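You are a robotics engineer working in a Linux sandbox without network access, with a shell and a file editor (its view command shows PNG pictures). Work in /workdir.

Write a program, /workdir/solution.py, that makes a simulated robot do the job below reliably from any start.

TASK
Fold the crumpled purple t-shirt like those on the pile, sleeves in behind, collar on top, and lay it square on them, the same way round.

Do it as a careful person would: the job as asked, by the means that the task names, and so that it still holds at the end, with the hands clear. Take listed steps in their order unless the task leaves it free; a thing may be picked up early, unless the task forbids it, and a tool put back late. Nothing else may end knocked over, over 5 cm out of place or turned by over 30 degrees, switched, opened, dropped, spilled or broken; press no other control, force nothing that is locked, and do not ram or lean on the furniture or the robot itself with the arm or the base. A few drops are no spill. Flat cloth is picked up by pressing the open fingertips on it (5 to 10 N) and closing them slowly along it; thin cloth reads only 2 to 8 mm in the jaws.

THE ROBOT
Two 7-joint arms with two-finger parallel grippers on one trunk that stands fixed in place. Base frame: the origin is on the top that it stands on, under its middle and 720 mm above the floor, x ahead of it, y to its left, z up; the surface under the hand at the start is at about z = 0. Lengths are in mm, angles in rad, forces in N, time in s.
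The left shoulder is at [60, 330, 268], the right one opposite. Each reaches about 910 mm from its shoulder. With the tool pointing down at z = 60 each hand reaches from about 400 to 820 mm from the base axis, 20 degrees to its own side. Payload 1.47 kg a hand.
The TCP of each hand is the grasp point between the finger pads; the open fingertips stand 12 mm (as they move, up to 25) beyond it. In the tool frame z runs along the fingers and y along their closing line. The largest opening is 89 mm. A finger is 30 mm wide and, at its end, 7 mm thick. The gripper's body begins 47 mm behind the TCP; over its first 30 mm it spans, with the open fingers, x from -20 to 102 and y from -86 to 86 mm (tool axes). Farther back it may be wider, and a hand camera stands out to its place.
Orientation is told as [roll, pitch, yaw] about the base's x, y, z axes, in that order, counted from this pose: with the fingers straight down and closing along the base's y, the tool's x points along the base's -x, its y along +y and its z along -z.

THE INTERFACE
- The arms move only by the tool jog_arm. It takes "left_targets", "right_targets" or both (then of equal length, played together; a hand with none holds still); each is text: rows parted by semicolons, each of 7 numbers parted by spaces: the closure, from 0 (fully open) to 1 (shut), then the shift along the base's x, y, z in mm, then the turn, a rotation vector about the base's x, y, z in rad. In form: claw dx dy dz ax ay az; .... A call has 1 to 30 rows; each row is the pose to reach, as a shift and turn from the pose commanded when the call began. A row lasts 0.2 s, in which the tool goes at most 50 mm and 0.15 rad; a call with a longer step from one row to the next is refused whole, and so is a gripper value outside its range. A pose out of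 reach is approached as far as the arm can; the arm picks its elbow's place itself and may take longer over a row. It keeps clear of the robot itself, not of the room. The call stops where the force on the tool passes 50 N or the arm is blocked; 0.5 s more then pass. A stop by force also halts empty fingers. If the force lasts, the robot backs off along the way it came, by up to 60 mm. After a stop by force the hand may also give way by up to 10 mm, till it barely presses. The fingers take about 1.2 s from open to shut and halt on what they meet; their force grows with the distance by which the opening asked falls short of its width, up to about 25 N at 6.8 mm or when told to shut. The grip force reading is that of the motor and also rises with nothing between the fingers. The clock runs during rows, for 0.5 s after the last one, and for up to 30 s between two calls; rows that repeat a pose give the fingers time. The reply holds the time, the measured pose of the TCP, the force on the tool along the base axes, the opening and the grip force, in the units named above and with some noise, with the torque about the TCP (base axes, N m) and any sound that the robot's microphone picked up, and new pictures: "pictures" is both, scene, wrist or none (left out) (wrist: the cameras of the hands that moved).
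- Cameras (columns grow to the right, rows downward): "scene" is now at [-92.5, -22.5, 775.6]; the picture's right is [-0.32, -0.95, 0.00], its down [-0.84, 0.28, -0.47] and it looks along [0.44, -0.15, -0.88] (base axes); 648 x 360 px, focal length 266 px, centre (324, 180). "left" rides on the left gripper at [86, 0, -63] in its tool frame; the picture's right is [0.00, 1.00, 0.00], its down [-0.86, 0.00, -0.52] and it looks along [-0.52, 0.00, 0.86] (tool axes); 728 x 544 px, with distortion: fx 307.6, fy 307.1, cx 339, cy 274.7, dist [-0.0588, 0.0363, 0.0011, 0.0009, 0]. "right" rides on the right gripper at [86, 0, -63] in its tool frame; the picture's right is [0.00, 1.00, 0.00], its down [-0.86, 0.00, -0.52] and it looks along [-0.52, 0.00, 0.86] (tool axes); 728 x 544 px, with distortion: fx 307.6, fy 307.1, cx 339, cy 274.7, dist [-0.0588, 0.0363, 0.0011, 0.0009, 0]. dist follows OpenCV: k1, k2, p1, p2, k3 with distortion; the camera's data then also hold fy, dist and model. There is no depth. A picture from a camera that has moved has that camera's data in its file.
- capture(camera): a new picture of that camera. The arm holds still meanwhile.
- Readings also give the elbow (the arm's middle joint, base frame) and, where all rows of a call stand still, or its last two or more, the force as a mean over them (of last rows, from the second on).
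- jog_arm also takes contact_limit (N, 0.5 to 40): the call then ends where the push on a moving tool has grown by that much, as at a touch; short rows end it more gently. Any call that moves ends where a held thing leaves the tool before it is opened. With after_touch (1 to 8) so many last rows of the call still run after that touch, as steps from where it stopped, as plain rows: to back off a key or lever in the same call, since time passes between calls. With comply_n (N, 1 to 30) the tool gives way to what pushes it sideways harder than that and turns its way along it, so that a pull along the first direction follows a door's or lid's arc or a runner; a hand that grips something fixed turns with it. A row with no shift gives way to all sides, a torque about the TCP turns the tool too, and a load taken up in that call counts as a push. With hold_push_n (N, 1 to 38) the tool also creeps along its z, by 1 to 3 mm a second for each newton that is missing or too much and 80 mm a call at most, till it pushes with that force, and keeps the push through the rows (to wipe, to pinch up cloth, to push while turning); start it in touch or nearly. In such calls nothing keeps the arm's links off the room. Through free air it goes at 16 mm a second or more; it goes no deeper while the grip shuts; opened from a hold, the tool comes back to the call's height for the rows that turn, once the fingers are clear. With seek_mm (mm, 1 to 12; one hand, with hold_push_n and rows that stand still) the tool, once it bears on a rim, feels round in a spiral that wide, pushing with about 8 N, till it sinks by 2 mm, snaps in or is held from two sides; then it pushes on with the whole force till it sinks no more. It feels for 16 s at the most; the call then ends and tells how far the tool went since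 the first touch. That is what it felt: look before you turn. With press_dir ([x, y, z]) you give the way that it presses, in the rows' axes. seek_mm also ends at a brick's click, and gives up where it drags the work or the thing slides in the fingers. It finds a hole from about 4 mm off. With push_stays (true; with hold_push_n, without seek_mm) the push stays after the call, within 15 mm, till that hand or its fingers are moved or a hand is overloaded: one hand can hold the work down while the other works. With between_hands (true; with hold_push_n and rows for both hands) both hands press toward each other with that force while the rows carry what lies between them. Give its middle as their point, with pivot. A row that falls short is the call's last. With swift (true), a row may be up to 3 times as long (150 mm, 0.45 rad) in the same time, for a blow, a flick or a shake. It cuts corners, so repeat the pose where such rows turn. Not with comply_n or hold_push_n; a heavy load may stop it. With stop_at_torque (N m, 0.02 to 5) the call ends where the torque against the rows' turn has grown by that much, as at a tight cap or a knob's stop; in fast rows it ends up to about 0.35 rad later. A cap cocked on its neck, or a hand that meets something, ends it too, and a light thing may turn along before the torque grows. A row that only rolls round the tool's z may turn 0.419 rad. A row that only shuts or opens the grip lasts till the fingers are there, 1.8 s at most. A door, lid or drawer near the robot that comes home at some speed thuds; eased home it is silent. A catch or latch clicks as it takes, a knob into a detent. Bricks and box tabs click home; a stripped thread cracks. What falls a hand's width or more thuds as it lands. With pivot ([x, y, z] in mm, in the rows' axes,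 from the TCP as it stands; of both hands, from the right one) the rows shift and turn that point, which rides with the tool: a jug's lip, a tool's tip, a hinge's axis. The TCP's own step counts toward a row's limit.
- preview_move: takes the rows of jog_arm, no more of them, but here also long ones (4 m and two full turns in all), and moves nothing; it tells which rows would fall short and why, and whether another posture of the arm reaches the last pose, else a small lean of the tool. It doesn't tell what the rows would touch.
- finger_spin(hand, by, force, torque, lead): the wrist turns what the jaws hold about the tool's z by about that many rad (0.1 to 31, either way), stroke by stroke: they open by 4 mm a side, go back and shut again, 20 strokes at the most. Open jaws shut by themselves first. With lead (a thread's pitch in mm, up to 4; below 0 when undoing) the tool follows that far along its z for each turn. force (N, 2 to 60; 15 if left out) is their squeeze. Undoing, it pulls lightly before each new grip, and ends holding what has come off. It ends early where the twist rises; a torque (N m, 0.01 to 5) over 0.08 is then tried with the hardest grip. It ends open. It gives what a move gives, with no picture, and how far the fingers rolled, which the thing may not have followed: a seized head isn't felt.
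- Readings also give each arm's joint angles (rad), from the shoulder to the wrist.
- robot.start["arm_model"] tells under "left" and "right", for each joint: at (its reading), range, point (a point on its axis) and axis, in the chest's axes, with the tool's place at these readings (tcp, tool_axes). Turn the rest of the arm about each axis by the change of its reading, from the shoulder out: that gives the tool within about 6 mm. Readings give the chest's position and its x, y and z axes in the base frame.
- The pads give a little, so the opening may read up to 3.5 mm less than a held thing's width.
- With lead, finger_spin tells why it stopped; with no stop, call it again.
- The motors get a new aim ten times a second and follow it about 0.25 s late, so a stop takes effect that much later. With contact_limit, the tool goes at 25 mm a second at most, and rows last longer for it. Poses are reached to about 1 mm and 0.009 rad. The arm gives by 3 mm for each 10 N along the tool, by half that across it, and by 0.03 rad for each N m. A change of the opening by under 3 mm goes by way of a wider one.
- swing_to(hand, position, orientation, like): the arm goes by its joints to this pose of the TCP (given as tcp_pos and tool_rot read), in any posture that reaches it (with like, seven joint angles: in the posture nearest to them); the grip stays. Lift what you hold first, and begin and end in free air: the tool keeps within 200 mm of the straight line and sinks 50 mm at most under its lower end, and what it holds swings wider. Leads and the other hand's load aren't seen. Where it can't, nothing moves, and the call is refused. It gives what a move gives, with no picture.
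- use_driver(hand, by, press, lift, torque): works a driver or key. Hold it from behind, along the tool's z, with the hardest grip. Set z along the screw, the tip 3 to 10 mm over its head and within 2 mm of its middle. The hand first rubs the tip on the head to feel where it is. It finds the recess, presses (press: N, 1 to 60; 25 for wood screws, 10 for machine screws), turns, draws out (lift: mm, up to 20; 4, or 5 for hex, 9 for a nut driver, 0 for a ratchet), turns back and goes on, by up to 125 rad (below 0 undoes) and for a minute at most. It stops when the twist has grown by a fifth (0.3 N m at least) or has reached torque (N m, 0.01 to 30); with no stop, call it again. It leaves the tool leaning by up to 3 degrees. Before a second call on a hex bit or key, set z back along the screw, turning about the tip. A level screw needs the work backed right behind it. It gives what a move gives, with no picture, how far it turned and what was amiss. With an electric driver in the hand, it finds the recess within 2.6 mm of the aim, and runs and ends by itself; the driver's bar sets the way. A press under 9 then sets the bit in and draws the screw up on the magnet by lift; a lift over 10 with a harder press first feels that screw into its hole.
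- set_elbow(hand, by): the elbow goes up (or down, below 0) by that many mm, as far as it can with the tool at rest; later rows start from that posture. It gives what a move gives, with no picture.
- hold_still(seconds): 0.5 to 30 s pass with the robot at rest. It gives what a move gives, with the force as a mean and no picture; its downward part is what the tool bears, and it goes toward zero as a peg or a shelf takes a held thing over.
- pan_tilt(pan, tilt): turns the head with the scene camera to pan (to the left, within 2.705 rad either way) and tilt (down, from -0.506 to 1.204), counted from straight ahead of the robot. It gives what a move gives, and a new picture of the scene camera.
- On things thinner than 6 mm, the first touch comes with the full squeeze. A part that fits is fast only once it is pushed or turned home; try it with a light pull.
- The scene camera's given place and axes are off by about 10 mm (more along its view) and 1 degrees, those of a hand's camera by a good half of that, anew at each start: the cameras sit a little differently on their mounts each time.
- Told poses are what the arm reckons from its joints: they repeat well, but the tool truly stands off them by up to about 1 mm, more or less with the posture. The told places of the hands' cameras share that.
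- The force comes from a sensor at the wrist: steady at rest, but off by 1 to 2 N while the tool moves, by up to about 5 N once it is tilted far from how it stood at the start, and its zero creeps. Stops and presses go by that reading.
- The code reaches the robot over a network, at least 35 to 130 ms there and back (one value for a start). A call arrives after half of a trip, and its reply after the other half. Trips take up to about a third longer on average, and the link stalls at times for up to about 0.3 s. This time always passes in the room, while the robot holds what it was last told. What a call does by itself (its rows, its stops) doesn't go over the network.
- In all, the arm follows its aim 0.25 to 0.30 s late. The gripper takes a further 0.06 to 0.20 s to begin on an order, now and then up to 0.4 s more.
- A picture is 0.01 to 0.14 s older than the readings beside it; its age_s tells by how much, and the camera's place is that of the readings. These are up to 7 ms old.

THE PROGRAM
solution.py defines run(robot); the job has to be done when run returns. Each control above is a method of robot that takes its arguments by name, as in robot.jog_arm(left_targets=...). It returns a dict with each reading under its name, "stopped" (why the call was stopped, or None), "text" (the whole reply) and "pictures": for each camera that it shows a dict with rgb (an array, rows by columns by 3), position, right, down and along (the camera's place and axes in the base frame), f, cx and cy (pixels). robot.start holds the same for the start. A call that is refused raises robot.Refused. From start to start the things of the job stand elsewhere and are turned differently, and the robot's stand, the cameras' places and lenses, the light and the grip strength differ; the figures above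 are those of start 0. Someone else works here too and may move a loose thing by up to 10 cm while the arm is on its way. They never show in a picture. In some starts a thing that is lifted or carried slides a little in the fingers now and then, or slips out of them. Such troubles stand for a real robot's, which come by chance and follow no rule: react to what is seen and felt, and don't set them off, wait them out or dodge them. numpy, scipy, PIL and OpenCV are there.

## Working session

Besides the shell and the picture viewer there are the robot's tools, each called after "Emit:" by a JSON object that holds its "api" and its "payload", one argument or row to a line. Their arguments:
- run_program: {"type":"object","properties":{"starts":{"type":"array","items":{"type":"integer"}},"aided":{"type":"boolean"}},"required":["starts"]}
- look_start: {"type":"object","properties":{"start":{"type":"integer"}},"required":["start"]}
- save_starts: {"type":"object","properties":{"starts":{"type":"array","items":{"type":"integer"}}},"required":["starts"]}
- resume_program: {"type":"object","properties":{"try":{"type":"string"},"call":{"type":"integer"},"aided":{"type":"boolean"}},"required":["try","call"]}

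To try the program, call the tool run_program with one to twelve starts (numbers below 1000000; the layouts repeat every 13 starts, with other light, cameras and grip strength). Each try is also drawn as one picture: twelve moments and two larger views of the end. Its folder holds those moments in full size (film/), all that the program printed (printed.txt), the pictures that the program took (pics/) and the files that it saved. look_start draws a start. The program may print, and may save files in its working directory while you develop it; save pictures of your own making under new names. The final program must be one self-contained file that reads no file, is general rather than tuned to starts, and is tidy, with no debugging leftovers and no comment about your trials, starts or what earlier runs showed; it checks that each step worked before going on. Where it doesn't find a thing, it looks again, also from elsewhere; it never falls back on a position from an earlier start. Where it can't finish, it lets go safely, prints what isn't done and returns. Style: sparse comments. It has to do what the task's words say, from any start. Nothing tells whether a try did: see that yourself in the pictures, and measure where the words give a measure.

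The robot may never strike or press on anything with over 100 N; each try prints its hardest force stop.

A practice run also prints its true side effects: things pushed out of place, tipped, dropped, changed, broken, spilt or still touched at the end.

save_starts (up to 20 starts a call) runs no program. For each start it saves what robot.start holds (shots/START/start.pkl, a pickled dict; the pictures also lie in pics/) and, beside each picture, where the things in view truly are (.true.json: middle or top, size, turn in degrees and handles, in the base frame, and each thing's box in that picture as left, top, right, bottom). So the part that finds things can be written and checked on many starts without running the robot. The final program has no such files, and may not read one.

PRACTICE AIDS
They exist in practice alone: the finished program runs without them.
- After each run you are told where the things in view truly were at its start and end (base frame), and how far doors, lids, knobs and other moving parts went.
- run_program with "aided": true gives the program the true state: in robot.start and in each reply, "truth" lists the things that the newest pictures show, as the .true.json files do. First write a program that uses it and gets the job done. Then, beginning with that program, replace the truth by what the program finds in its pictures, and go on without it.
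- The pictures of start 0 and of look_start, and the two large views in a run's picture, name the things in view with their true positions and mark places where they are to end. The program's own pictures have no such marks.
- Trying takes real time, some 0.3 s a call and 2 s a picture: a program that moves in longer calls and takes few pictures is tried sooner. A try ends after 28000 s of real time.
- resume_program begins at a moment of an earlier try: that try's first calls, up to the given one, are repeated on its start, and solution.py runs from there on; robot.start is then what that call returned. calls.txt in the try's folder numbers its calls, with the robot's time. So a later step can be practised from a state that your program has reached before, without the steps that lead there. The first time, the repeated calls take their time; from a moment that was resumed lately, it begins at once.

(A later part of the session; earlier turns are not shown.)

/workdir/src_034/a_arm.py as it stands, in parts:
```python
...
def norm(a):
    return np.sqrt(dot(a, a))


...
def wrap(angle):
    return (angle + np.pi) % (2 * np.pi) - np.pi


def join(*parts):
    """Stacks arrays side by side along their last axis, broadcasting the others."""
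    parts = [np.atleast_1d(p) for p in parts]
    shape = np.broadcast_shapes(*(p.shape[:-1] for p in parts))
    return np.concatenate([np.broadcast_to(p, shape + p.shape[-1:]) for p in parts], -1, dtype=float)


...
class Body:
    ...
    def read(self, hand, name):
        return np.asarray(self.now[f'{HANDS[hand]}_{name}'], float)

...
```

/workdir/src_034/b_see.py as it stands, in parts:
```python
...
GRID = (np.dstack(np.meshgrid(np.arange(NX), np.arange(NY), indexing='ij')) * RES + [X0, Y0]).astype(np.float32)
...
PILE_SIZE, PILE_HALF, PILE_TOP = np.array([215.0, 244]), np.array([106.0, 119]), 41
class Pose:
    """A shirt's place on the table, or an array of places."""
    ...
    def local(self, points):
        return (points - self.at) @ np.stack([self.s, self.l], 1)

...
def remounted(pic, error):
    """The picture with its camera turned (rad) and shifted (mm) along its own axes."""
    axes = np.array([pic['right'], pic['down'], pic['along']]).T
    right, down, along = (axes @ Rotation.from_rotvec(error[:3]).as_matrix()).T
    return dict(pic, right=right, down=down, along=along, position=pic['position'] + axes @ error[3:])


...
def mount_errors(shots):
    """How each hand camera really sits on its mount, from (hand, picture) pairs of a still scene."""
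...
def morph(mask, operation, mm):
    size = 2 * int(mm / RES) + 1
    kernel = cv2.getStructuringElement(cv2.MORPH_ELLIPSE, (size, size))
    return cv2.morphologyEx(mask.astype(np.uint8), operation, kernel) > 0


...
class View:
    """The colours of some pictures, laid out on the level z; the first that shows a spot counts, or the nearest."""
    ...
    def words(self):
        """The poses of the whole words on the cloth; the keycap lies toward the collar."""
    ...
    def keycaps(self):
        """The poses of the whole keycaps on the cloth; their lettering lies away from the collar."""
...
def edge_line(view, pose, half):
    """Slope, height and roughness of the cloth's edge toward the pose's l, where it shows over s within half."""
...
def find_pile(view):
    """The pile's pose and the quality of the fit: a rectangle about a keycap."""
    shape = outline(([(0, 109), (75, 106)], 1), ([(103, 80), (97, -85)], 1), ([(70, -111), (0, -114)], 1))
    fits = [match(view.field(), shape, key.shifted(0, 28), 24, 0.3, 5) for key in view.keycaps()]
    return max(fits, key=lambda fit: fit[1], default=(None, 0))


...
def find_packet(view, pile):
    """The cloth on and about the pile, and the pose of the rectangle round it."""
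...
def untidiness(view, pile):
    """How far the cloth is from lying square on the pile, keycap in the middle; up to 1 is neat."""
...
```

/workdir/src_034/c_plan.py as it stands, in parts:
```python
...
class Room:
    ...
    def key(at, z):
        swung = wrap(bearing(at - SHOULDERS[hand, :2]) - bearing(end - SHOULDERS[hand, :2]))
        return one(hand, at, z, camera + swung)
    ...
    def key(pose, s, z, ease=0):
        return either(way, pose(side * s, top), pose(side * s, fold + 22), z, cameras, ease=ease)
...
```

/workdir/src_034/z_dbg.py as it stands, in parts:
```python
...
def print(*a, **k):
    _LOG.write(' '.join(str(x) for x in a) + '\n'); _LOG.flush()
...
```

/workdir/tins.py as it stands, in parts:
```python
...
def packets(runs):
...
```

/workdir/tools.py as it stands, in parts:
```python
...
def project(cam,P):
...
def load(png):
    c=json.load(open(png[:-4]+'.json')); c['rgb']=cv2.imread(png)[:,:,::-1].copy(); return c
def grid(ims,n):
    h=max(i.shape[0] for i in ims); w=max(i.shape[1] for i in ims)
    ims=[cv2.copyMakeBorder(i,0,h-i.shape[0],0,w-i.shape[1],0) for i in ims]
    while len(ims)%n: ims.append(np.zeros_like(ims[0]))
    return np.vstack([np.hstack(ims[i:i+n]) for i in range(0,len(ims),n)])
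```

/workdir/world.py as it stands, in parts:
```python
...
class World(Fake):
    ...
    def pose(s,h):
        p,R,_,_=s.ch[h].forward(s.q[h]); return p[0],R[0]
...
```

```bash
cd /workdir; ls runs/034_start231 runs/034_start231/film; head -5 runs/034_start231/calls.txt | cut -c1-250; ls runs/034_start231/pics | grep png | tr '\n' ' '; cat runs/034_start231/printed.txt; cat fin.py; ls runs/034_start231/pics | grep -c true
```

```text
runs/034_start231:
calls.txt
film
film.png
pics
printed.txt
solution.py

runs/034_start231/film:
00_0s.png
01_17s.png
02_43s.png
03_72s.png
04_94s.png
05_125s.png
06_145s.png
07_181s.png
08_239s.png
09_320s.png
10_401s.png
11_474s.png
1 2.0 s swing_to
2 3.9 s swing_to
3 7.8 s swing_to
4 9.1 s pan_tilt
5 11.0 s pan_tilt
000_left.png 000_right.png 000_scene.png 005_scene.png 006_scene.png 008_left.png 009_right.png 013_left.png 016_left.png 022_right.png 025_right.png 032_left.png 038_right.png 051_right.png 068_right.png 072_right.png 076_right.png 094_scene.png 095_scene.png 098_left.png 105_right.png 122_left.png 128_left.png 143_right.png 149_left.png 161_left.png 163_left.png 167_left.png 178_right.png 180_right.png 186_left.png 197_left.png 203_right.png 215_left.png 220_right.png 232_left.png 237_right.png 252_left.png 257_right.png a move fell short
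import sys,re,glob,json
from tools import *
# fin.py out run starts: the last pictures of the packet on the pile, in the pile's frame
out,run=sys.argv[1],sys.argv[2]; ims=[]
for k in sys.argv[3].split(','):
    d=f'runs/{run}_start{k}'; T=open(d+'/log.txt').read(); m=re.search(r'mount_errors \[\[(.*?)\]\n \[(.*?)\]\]',T)
    err=np.array([[float(x) for x in g.split()] for g in m.groups()])/[57,57,57,1,1,1]
    exec(''.join(open(f'src/{n}.py').read() for n in ('a_arm','b_see')))
    pics=sorted(glob.glob(d+'/pics/*.png')); nums=[int(p.split('/')[-1][:3]) for p in pics if 'scene' not in p]; caps=[x for x in nums if nums.count(x)==1]
    for l in T.split('\n'):
        if '>> taken' in l: n=caps.pop(0)
        m=re.match(r'   truth pile (\[.*\]) (.*)',l)
        if m and eval(m.group(1))[2]>20: pile=(*eval(m.group(1))[:2],float(m.group(2)))
        if l.startswith('inspect'):
            f=[p for p in pics if int(p.split('/')[-1][:3])==n][-1]; pic=remounted(load(f),err[int('right' in f)])
            P=Pose(pile[:2],np.radians(pile[2]+90)); r=0.75; u=np.arange(-180,180,r); S,L=np.meshgrid(u,-u)
            uv=project(pic,join(P(S,L),55).astype(np.float32)); im=cv2.remap(pic['rgb'],uv,None,cv2.INTER_CUBIC)[:,:,::-1].copy()
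            im=np.clip(im*(150/np.median(im[140:340,140:340].max(2))),0,255).astype(np.uint8)
            for sx in (-1,1):
                for sy in (-1,1): cv2.drawMarker(im,(int((180+sx*107.5)/r),int((180+sy*122)/r)),(0,255,255),0,12)
            cv2.putText(im,f's{k} {n}',(3,14),0,0.5,(0,255,255),1); ims.append(im)
cv2.imwrite(out,grid(ims,min(4,len(ims)))); print(len(ims))
0
```

```bash
cd /workdir && python - <<'EOF'
import cv2,glob,numpy as np
from tools import grid
ims=[]
for d in sorted(glob.glob('runs/034_start*')):
    im=cv2.imread(d+'/film.png')[600:]
    im=cv2.resize(im,None,fx=.75,fy=.75,interpolation=cv2.INTER_AREA); cv2.putText(im,d[-3:],(3,14),0,.6,(0,255,255),2); ims.append(im)
cv2.imwrite('v/a.png',grid(ims,2))
EOF
```

```text
(no output)
```

View /workdir/v/a.png

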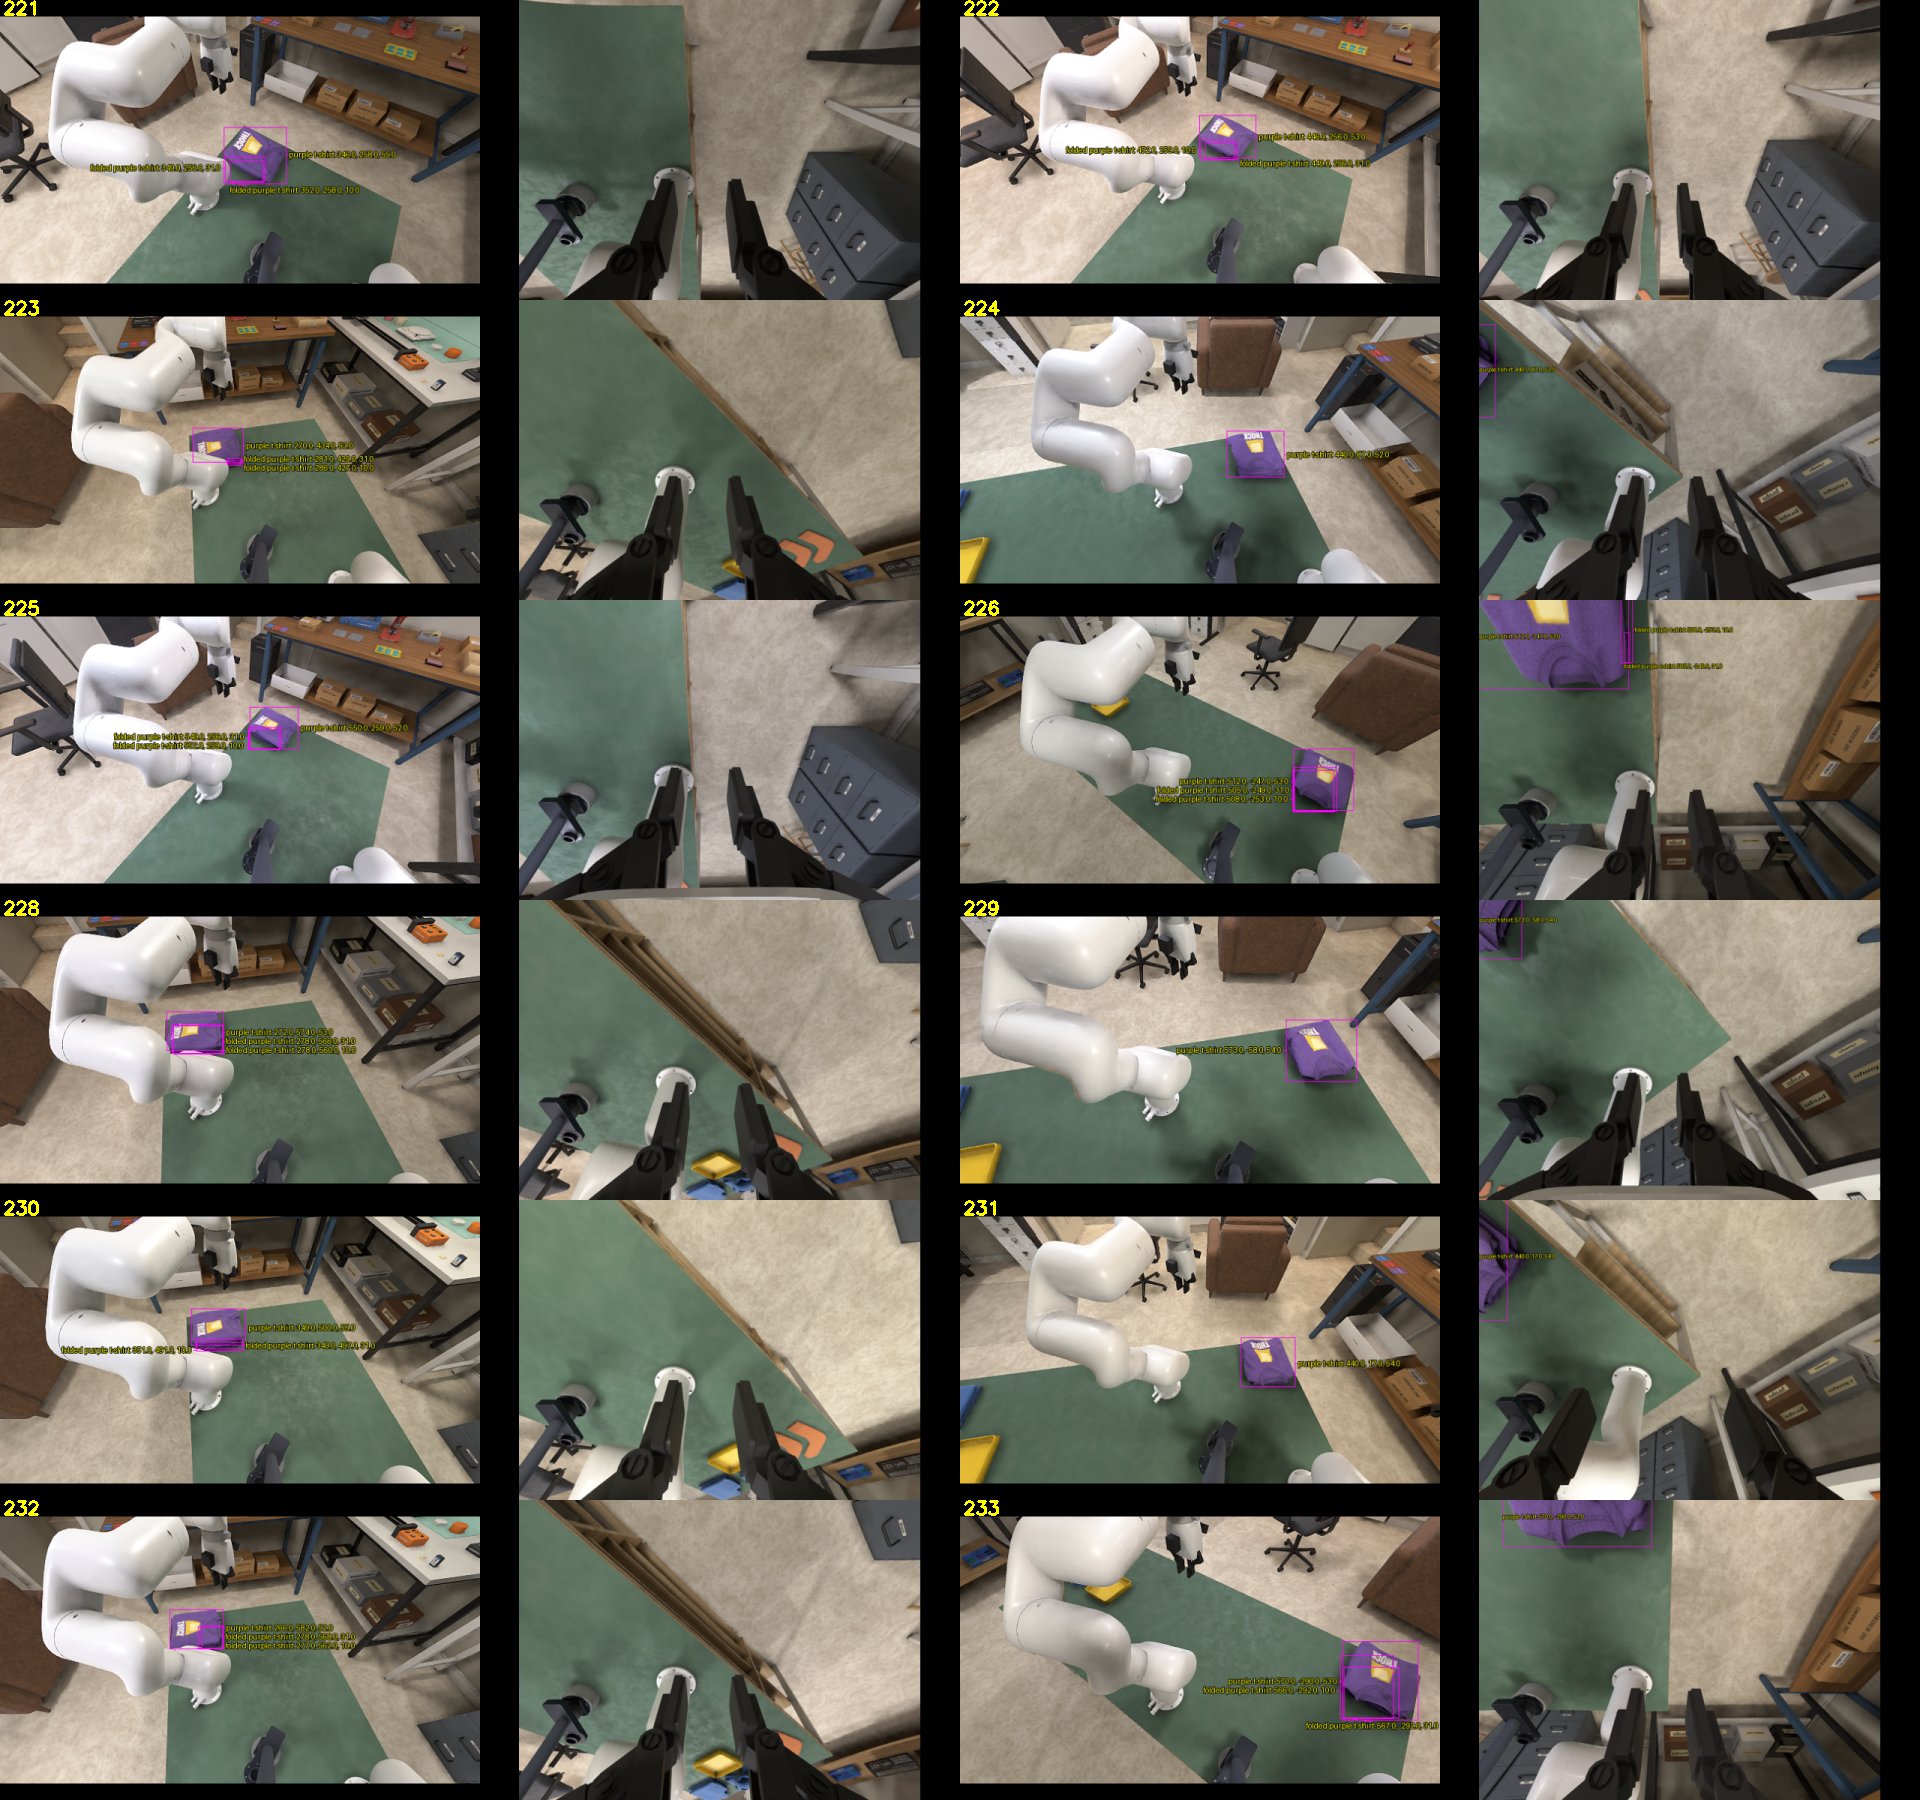

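```bash
cd /workdir && cat > meas.py <<'EOF'
# meas.py out run  (true end poses of the pile's top shirt from ends_RUN.json; null = not told)
import sys,glob,json
from tools import *
exec(''.join(open(f'src/{n}.py').read() for n in ('a_arm','b_see')).replace("print('","(lambda *a:0)('"))
out,run=sys.argv[1:3]; E=json.load(open(f'ends_{run}.json')); ims=[]
for k,e in E.items():
    d=f'runs/{run}_start{k}'; fs=[f for f in sorted(glob.glob(d+'/pics/*.png')) if 'scene' not in f]
    err=mount_errors([(int('right' in f),load(f)) for f in fs[:8]]); get=lambda f:remounted(load(f),err[int('right' in f)])
    pics=[get(f) for f in fs[-2:]]; v=View(pics,55,mosaic=True)
    if e: P=Pose(e[:2],np.radians(e[2]+90))
    else:
        # pile hidden at the end: measure at the first look after laying, against the pile as seen just before
        for i in range(len(fs)-6,8,-1):
            P,q=find_pile(View([get(fs[i])],35))
            if q>0.5 and not (View([get(fs[i])],35).cloth&0).any() and norm(np.array(get(fs[i])['position'][:2])-P.at)<120 and get(fs[i])['position'][2]<400: break
        print('  pile from',fs[i][-13:],P.at.round(),round(np.degrees(P.angle)-90),'packet from',fs[i+2][-13:],fs[i+3][-13:])
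        pics=[get(f) for f in fs[i+2:i+4]]; v=View(pics,55,mosaic=True)
    v.cloth,pose=find_packet(v,P); L=P.local(GRID[v.cloth]); key=v.keycaps()[0]
    edges=np.r_[-L.min(0),L.max(0)]-np.r_[PILE_SIZE,PILE_SIZE]/2; stick=[]
    for t in range(4):
        side=Pose(P.at,P.angle+t*np.pi/2); lo=side.local(GRID[v.cloth]); sl,h,_=edge_line(v,side,80); stick.append((lo[:,1]-sl*lo[:,0]-h).max())
    print(k,'size',np.ptp(L,axis=0).round(),'edges l,fold,r,collar',edges.round(),'stick',np.round(stick),'turn %.0f'%np.degrees(wrap(pose.angle-P.angle)),'key',P.local(key.at).round(),'%.0f'%np.degrees(wrap(key.angle-P.angle)),'u %.2f'%untidiness(v,P))
    r=0.75; u=np.arange(-180,180,r); S,Lg=np.meshgrid(u,-u); pts=join(P(S,Lg),55).astype(np.float32)
    ab=[cv2.remap(p['rgb'],project(p,pts),None,cv2.INTER_CUBIC)[:,:,::-1] for p in pics]
    dist=[norm(pts[...,:2]-p['position'][:2])+1e4*(a.max(2)==0) for p,a in zip(pics,ab)]
    im=np.where((dist[0]<dist[1])[...,None],*ab); im=np.clip(im*(150/np.median(im[140:340,140:340].max(2))),0,255).astype(np.uint8)
    for sx in (-1,1):
        for sy in (-1,1): cv2.drawMarker(im,(int((180+sx*107.5)/r),int((180+sy*122)/r)),(0,255,255),0,12)
    cv2.putText(im,f's{k}',(3,14),0,0.5,(0,255,255),1); ims.append(im)
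cv2.imwrite(out,grid(ims,4))
EOF
echo '{"221":[349,256,-179],"222":[449,256,-179],"223":[281,429,-134],"224":null,"225":[549,256,-179],"226":[505,-249,91],"228":[278,566,-136],"229":[569,-66,136],"230":[349,497,-133],"231":null,"232":[278,568,-136],"233":[567,-292,94]}' > ends_034.json; python meas.py v/a.png 034
```

```text
221 size [210. 253.] edges l,fold,r,collar [-6.  1.  1.  8.] stick [2. 3. 3. 0.] turn 1 key [ -9. -23.] -6 u 0.43
222 size [222. 260.] edges l,fold,r,collar [-2.  1.  9. 15.] stick [5. 2. 3. 0.] turn -3 key [-12. -15.] -9 u 0.73
223 size [215. 254.] edges l,fold,r,collar [ 2.  8. -2.  2.] stick [8. 1. 1. 1.] turn -1 key [  9. -23.] 4 u 0.41
  pile from /270_left.png [511. 105.] -224 packet from /287_left.png /289_left.png
224 size [236. 248.] edges l,fold,r,collar [ 2. -3. 19.  7.] stick [1. 3. 1. 6.] turn 5 key [ -4. -31.] -4 u 0.91
225 size [231. 255.] edges l,fold,r,collar [11.  2.  5.  9.] stick [11.  1.  4.  5.] turn -2 key [  7. -16.] 5 u 0.66
226 size [223. 257.] edges l,fold,r,collar [ 0.  2.  8. 12.] stick [8. 3. 2. 3.] turn -1 key [  5. -13.] -2 u 0.56
228 size [219. 256.] edges l,fold,r,collar [ 4. 10. -0.  2.] stick [9. 2. 2. 2.] turn -5 key [  4. -28.] -2 u 0.57
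229 size [223. 251.] edges l,fold,r,collar [1. 3. 6. 4.] stick [11.  2.  1.  4.] turn -1 key [ 11. -21.] -3 u 0.53
230 size [205. 253.] edges l,fold,r,collar [-1.  3. -8.  6.] stick [ 8. -0.  2.  1.] turn -2 key [  8. -17.] 4 u 0.52
  pile from 180_right.png [518.  -6.] -223 packet from /197_left.png 203_right.png
231 size [220. 251.] edges l,fold,r,collar [-2. -0.  7.  8.] stick [9. 1. 1. 1.] turn 2 key [ 14. -19.] 12 u 0.90
232 size [218. 262.] edges l,fold,r,collar [ 1. 15.  1.  3.] stick [10.  2.  4.  2.] turn -1 key [  1. -29.] -3 u 0.77
233 size [223. 258.] edges l,fold,r,collar [ 2.  0.  6. 13.] stick [10.  1.  3.  2.] turn -1 key [  9. -16.] 1 u 0.64
```

View /workdir/v/a.png

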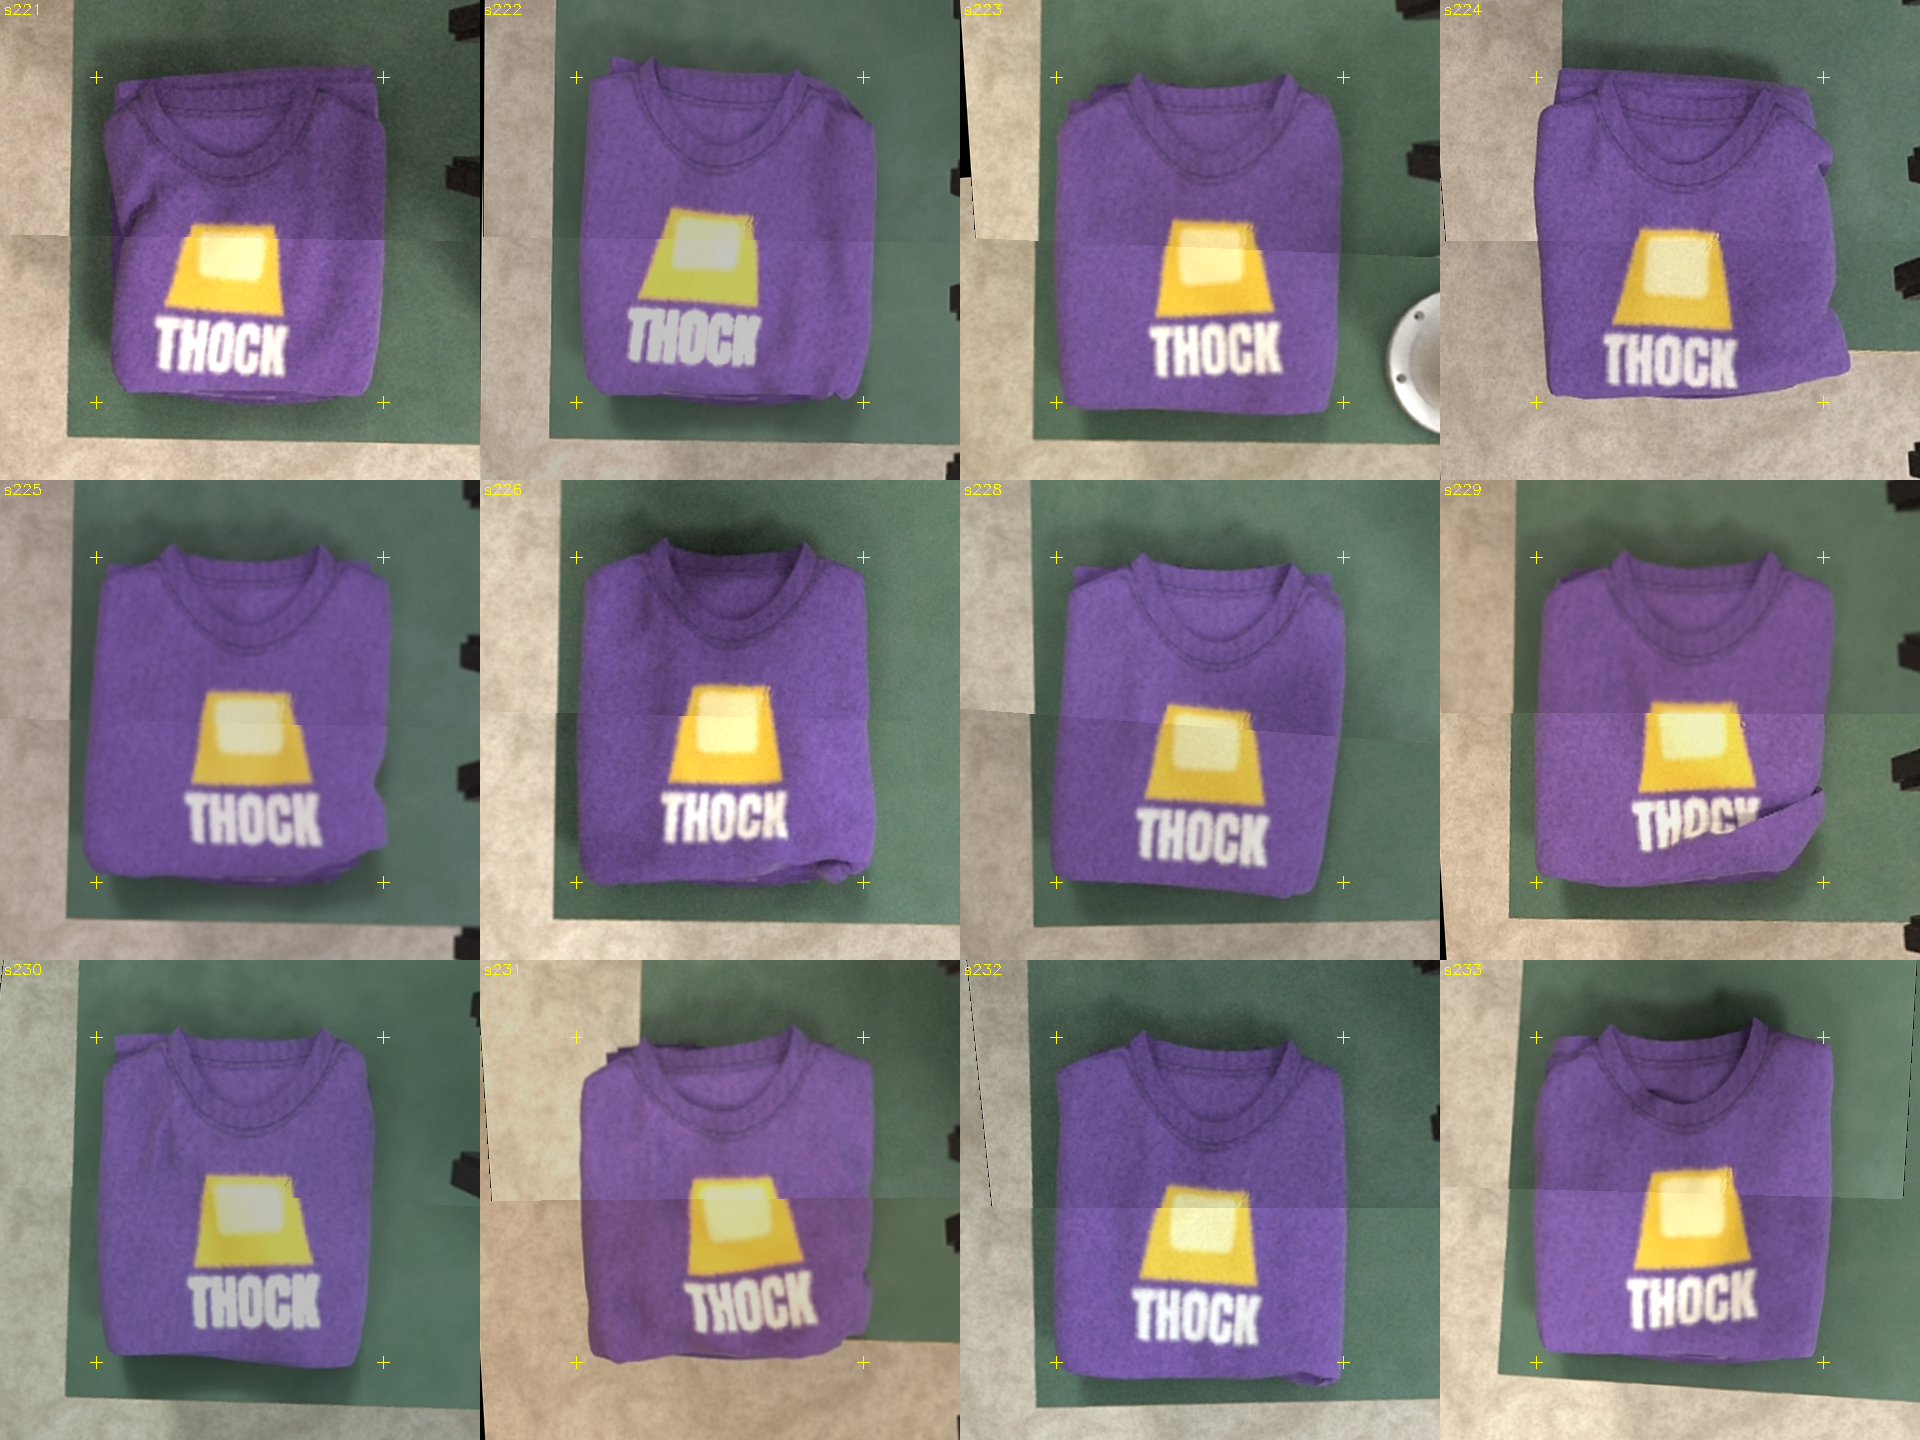

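```bash
cd /workdir && python - <<'EOF'
import cv2,glob,numpy as np
from tools import grid
fs=[f for f in sorted(glob.glob('runs/034_start229/pics/*.png')) if 'scene' not in f][-9:]
ims=[]
for f in fs:
    im=cv2.imread(f); im=cv2.resize(im,None,fx=.85,fy=.85); cv2.putText(im,f[-13:],(3,14),0,.6,(0,255,255),2); ims.append(im)
cv2.imwrite('v/a.png',grid(ims,3))
EOF
sed -n 62,90p runs/034_start231/calls.txt | tr '\n' ';'; echo; cat runs/034_start232/calls.txt | awk '{printf "%s:%s ", $2, substr($4,1,3)}' | cut -c1-4000
```

```text
62 124.6 s jog_arm;63 125.6 s jog_arm;64 126.4 s jog_arm;65 128.0 s swing_to;66 129.7 s swing_to;67 131.4 s swing_to;68 134.8 s jog_arm;69 136.2 s jog_arm;70 137.6 s jog_arm;71 139.4 s swing_to;72 141.2 s swing_to;73 143.1 s pan_tilt;74 144.9 s pan_tilt;75 147.1 s swing_to;76 148.7 s swing_to;77 148.9 s capture;78 151.9 s swing_to;79 153.4 s swing_to;80 154.9 s swing_to;81 157.3 s swing_to;82 158.9 s swing_to;83 159.0 s capture;84 161.6 s jog_arm;85 165.3 s jog_arm;86 172.0 s jog_arm;87 175.2 s jog_arm;88 181.4 s jog_arm;89 182.8 s jog_arm;90 184.5 s jog_arm;
3.9:swi 5.9:swi 7.8:swi 9.7:pan 11.5:pan 13.5:jog 13.6:cap 13.6:cap 16.3:swi 16.4:cap 21.2:swi 21.2:cap 24.2:swi 25.6:swi 27.1:swi 27.2:cap 28.2:swi 28.3:cap 35.5:swi 37.0:swi 39.3:swi 39.3:cap 41.5:swi 43.3:swi 43.4:cap 45.7:swi 48.0:swi 48.1:cap 49.8:jog 57.4:jog 64.8:jog 66.7:jog 69.9:jog 76.0:jog 77.2:jog 79.0:jog 80.6:swi 82.2:swi 83.8:swi 83.8:cap 87.6:swi 89.5:swi 91.2:swi 92.8:swi 92.8:cap 94.8:jog 106.6:jog 112.6:jog 113.8:jog 114.9:jog 116.1:jog 119.5:jog 124.3:jog 126.1:jog 127.7:jog 129.1:swi 130.2:swi 132.6:swi 134.3:swi 134.3:cap 137.4:swi 139.2:swi 140.5:swi 142.1:swi 142.2:cap 144.9:jog 152.3:jog 157.9:jog 163.5:jog 164.8:jog 166.6:jog 168.0:swi 169.5:swi 171.6:swi 172.9:swi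 174.9:swi 175.0:cap 176.9:swi 177.0:cap 179.5:swi 181.8:swi 181.8:cap 186.8:swi 189.8:swi 191.2:swi 192.6:swi 192.7:cap 194.5:jog 197.9:jog 202.5:jog 206.6:jog 208.0:jog 209.5:jog 211.5:swi 213.8:swi 215.6:swi 217.5:swi 217.6:cap 220.3:swi 222.2:swi 224.2:swi 226.7:swi 226.8:cap 228.5:jog 232.1:jog 238.7:jog 240.2:jog 243.4:jog 249.4:jog 250.8:jog 252.5:jog 254.8:swi 257.1:swi 258.7:swi 258.7:cap 261.0:swi 262.6:swi 262.6:cap 264.3:jog 271.9:jog 278.5:jog 281.7:jog 287.9:jog 289.2:jog 291.0:jog 292.8:swi 294.6:swi 296.1:swi 296.2:cap 299.1:swi 300.6:swi 302.2:swi 302.3:cap 304.2:jog 308.0:jog 310.3:jog 312.1:jog 314.3:jog 315.9:jog 317.5:swi 318.9:swi 320.6:swi 320.7:cap 323.6:swi 325.1:swi 326.9:swi 327.0:cap 328.9:jog 336.2:jog 342.6:jog 343.8:jog 347.9:jog 352.8:jog 354.0:jog 355.7:jog 356.9:swi 358.1:swi 360.3:swi 362.5:swi 362.5:cap 365.4:swi 367.5:swi 369.6:swi 370.9:swi 372.1:swi 372.1:cap 374.0:jog 389.8:jog 397.2:jog 398.3:jog 403.9:jog 405.3:jog 407.1:jog 409.2:swi 410.7:swi 412.8:swi 414.1:swi 415.4:swi 415.4:cap 418.2:swi 419.5:swi 421.7:swi 423.9:swi 424.0:cap 426.7:jog 438.4:jog 444.2:jog 448.0:jog 449.2:jog 450.8:jog 452.8:swi 454.9:swi 457.4:swi 458.9:swi 459.0:cap 461.8:swi 464.5:swi 466.4:swi 466.4:cap 471.6:swi 473.2:swi 475.0:jog 476.6:jog 483.1:jog 484.7:jog 486.7:swi 488.3:swi 488.3:cap 490.8:swi 492.4:swi 493.9:jog 495.5:jog 497.9:jog 499.6:jog 501.2:swi 502.8:swi 502.9:cap 505.1:swi 507.2:swi 509.2:swi 510.5:swi 510.6:cap 513.3:jog 517.2:jog 523.9:jog 525.0:jog 529.4:jog 530.8:jog 531.6:jog 535.6:swi 537.0:swi 538.3:swi 539.9:swi 541.8:swi 545.2:jog 546.4:jog 547.8:jog 549.2:swi 550.7:swi 552.5:pan 554.4:pan 556.9:swi 558.3:swi 558.4:cap 560.9:swi 563.1:swi 564.8:swi 567.2:swi 567.3:cap 569.0:jog 576.2:jog 583.6:jog 584.9:jog 588.1:jog 594.4:jog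 595.8:jog 597.4:jog 598.9:swi 600.4:swi 602.0:swi 602.0:cap 605.3:swi 607.9:swi 609.5:swi 609.5:cap 611.2:jog 618.6:jog 625.2:jog 628.4:jog 635.3:jog 636.5:jog 638.2:jog 640.7:swi 642.6:swi 644.1:swi 644.2:cap 647.5:swi 649.4:swi 651.6:swi 653.1:swi 653.2:cap 655.3:jog 663.3:jog 668.3:jog 669.5:jog 670.6:jog 673.8:jog 678.0:jog 679.4:jog 681.5:jog 683.7:swi 685.1:swi 686.6:swi 688.1:swi 688.1:cap 691.1:swi 693.1:swi 695.8:swi 695.8:cap 698.5:jog 708.9:jog 715.1:jog 720.6:jog 722.0:jog 723.8:jog 725.0:swi 726.6:swi 728.5:swi 730.7:swi 730.7:cap 732.6:swi 734.8:swi 736.4:swi 736.4:cap 738.9:swi 740.7:swi 740.7:cap 742.7:jog 750.3:jog 755.5:jog 758.9:jog 760.2:jog 761.6:jog 764.5:swi 766.6:swi 768.3:swi 769.8:swi 769.9:cap 771.3:swi 772.6:swi 772.7:cap 775.5:swi 778.0:swi 779.8:swi 781.6:swi 781.6:cap 783.6:jog 790.8:jog 797.4:jog 798.6:jog 803.8:jog 806.0:jog 808.2:jog 814.0:swi 815.6:swi 817.8:swi 820.0:swi 820.0:cap 823.8:swi 826.7:swi 826.8:cap 831.4:swi 833.0:swi 834.6:jog 836.2:jog 838.4:jog 840.0:jog 844.0:swi 845.6:swi 845.7:cap 847.5:swi 847.5:cap 850.4:swi 851.9:swi 852.7:jog 854.3:jog 860.7:jog 862.3:jog 866.0:swi 867.6:swi 867.6:cap 869.5:swi 869.5:cap 872.5:swi 873.9:swi 875.6:jog 877.8:jog 879.0:jog 880.6:swi 882.2:jog 884.3:jog 886.2:jog 889.8:swi 891.1:swi 891.2:cap 893.0:swi 893.0:cap 895.1:swi 
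```

View /workdir/v/a.png

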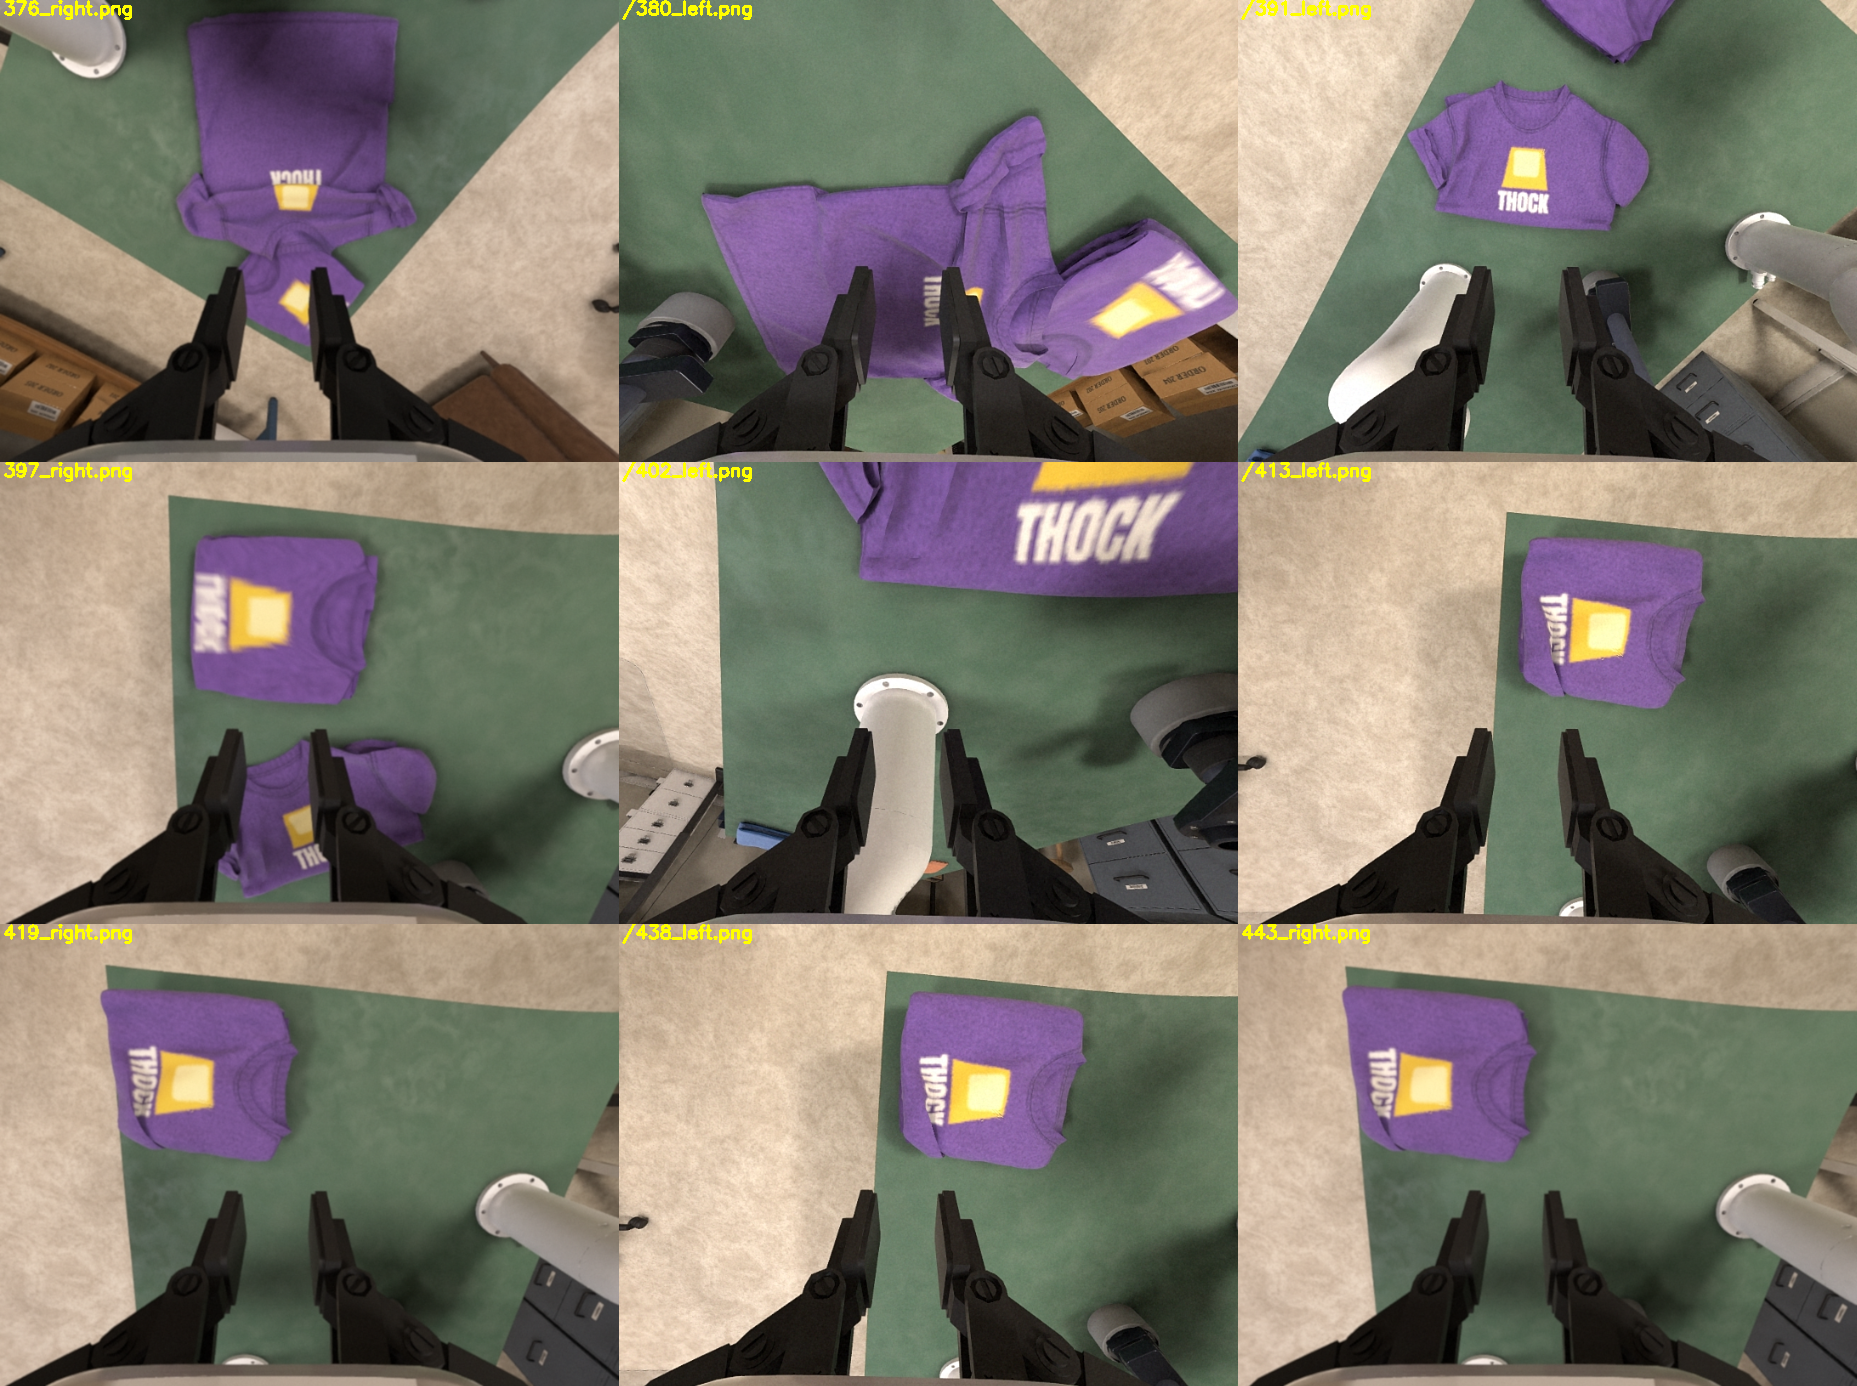

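```bash
cd /workdir && cat > /tmp/w.py <<'EOF'
import sys,os; sys.path.insert(0,'/workdir')
from tins import *
if not os.path.exists('/tmp/pk.pkl'):
    P=[(name,pics) for name,pics,pile,tr,cnt,vpics,vp in packets(['031','032','033'])]
    for d in sorted(glob.glob('runs/034_start*')):
        fs=[f for f in sorted(glob.glob(d+'/pics/*.png')) if 'scene' not in f]
        err=mount_errors([(int('right' in f),load(f)) for f in fs[:8]]); get=lambda f:remounted(load(f),err[int('right' in f)])
        P.append((d[5:],[get(f) for f in fs[-2:]]))
        if '229' in d: P.append((d[5:]+'a',[get(f) for f in fs[-4:-2]]))
    pickle.dump(P,open('/tmp/pk.pkl','wb'))
P=pickle.load(open('/tmp/pk.pkl','rb')); R=[]
for name,pics in P:
    v=View(pics,55,mosaic=True); ks=v.keycaps()
    if not ks: print(name,'no key'); continue
    key=min(ks,key=lambda k:norm(k.at-np.mean([p['position'][:2] for p in pics],0)))
    s,l=key.local(GRID[morph(v.white,cv2.MORPH_OPEN,2)]).T; m=(np.abs(l+62)<35)&(np.abs(s)<70); s,l=s[m],l[m]
    if len(s)<20: print(name,'no word'); continue
    q=np.linspace(s.min(),s.max(),6); h=[np.ptp(l[(s>=a)&(s<=b)]) if ((s>=a)&(s<=b)).any() else 0 for a,b in zip(q,q[1:])]
    R.append((min(h),name,round(np.ptp(s)),np.round(h).astype(int).tolist(),len(v.words())))
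for r in sorted(R): print(*r[1:])
EOF
python /tmp/w.py | head -40; python - <<'EOF'
import cv2,glob,numpy as np
from tools import grid
ims=[]
for k,a,b in ((232,60,135),(232,225,275),(231,60,106)):
  for f in [f for f in sorted(glob.glob(f'runs/034_start{k}/pics/*.png')) if a<=int(f.split('/')[-1][:3])<=b and 'scene' not in f]:
    im=cv2.imread(f); im=cv2.resize(im,None,fx=.42,fy=.42,interpolation=cv2.INTER_AREA); cv2.putText(im,f'{k} '+f.split('/')[-1],(3,14),0,.5,(0,255,255),1); ims.append(im)
cv2.imwrite('v/a.png',grid(ims,6))
EOF
grep -h -i 'short' runs/0[23]*/log.txt | cut -c1-330 | head
```

```text
031s192 294 92 [31, 28, 26, 20, 21] 1
034_start229a 95 [37, 34, 27, 22, 20] 1
034_start229 95 [37, 36, 31, 27, 23] 1
034_start226 94 [36, 36, 36, 34, 34] 1
033s218 370 96 [34, 35, 37, 35, 35] 1
031s181 158 103 [34, 38, 42, 40, 42] 1
031s169 186 101 [36, 36, 35, 36, 37] 1
033s209 641 98 [38, 38, 38, 35, 37] 1
033s217 185 96 [36, 37, 37, 36, 37] 1
033s217 142 97 [37, 37, 36, 36, 36] 1
034_start224 101 [38, 36, 38, 37, 36] 1
032s191 183 98 [37, 36, 37, 38, 37] 1
031s185 190 93 [38, 36, 36, 37, 38] 1
034_start233 95 [38, 38, 36, 36, 39] 1
031s178 204 98 [37, 36, 37, 38, 36] 1
033s218 423 97 [36, 36, 37, 37, 38] 1
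031s175 146 98 [38, 36, 36, 36, 38] 1
031s185 242 91 [39, 37, 37, 36, 39] 1
031s169 201 101 [38, 36, 37, 37, 37] 1
034_start225 98 [38, 36, 37, 37, 39] 1
034_start232 94 [37, 37, 37, 37, 36] 1
031s175 163 98 [38, 36, 36, 36, 38] 1
032s190 169 95 [38, 38, 36, 39, 38] 1
031s181 300 94 [39, 39, 39, 37, 36] 1
031s177 200 91 [39, 36, 37, 37, 38] 1
033s220 160 94 [40, 40, 38, 36, 40] 1
031s179 253 96 [38, 37, 39, 40, 40] 1
031s181 274 97 [37, 38, 38, 39, 39] 1
033s219 183 95 [38, 37, 37, 38, 38] 1
032s203 145 95 [40, 40, 38, 37, 37] 1
034_start228 98 [37, 38, 38, 37, 38] 1
031s171 160 98 [38, 37, 38, 38, 38] 1
032s183 217 96 [37, 37, 39, 37, 39] 1
032s198 281 97 [38, 38, 40, 38, 37] 1
033s219 143 93 [37, 37, 38, 38, 37] 1
033s215 186 98 [39, 37, 38, 38, 40] 1
033s220 189 96 [37, 39, 38, 38, 39] 1
033s212 142 98 [39, 37, 39, 39, 38] 1
032s191 143 96 [37, 37, 38, 37, 37] 1
032s183 231 94 [38, 37, 39, 39, 41] 1
   >> left hand out of reach, approached as far as the arm can: row 8 (row 8: the arm would meet the other arm; short by 6.0 mm and 0.0 rad)
   >> left hand out of reach, approached as far as the arm can: row 8 (row 8: the arm would meet the other arm; short by 14.0 mm and 0.0 rad)
   >> left hand out of reach, approached as far as the arm can: row 19 (row 19: the arm would meet the other arm; short by 5.0 mm and 0.0 rad)
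a move fell short
   >> right hand out of reach, approached as far as the arm can: row 1 (row 1: the arm is stretched; short by 17.0 mm and 0.0 rad)
a move fell short
   >> right hand out of reach, approached as far as the arm can: row 1 (row 1: the arm is stretched; short by 19.0 mm and 0.0 rad)
a move fell short
   >> left hand out of reach, approached as far as the arm can: row 1 (row 1: the arm is stretched; short by 17.0 mm and 0.0 rad)
a move fell short
```

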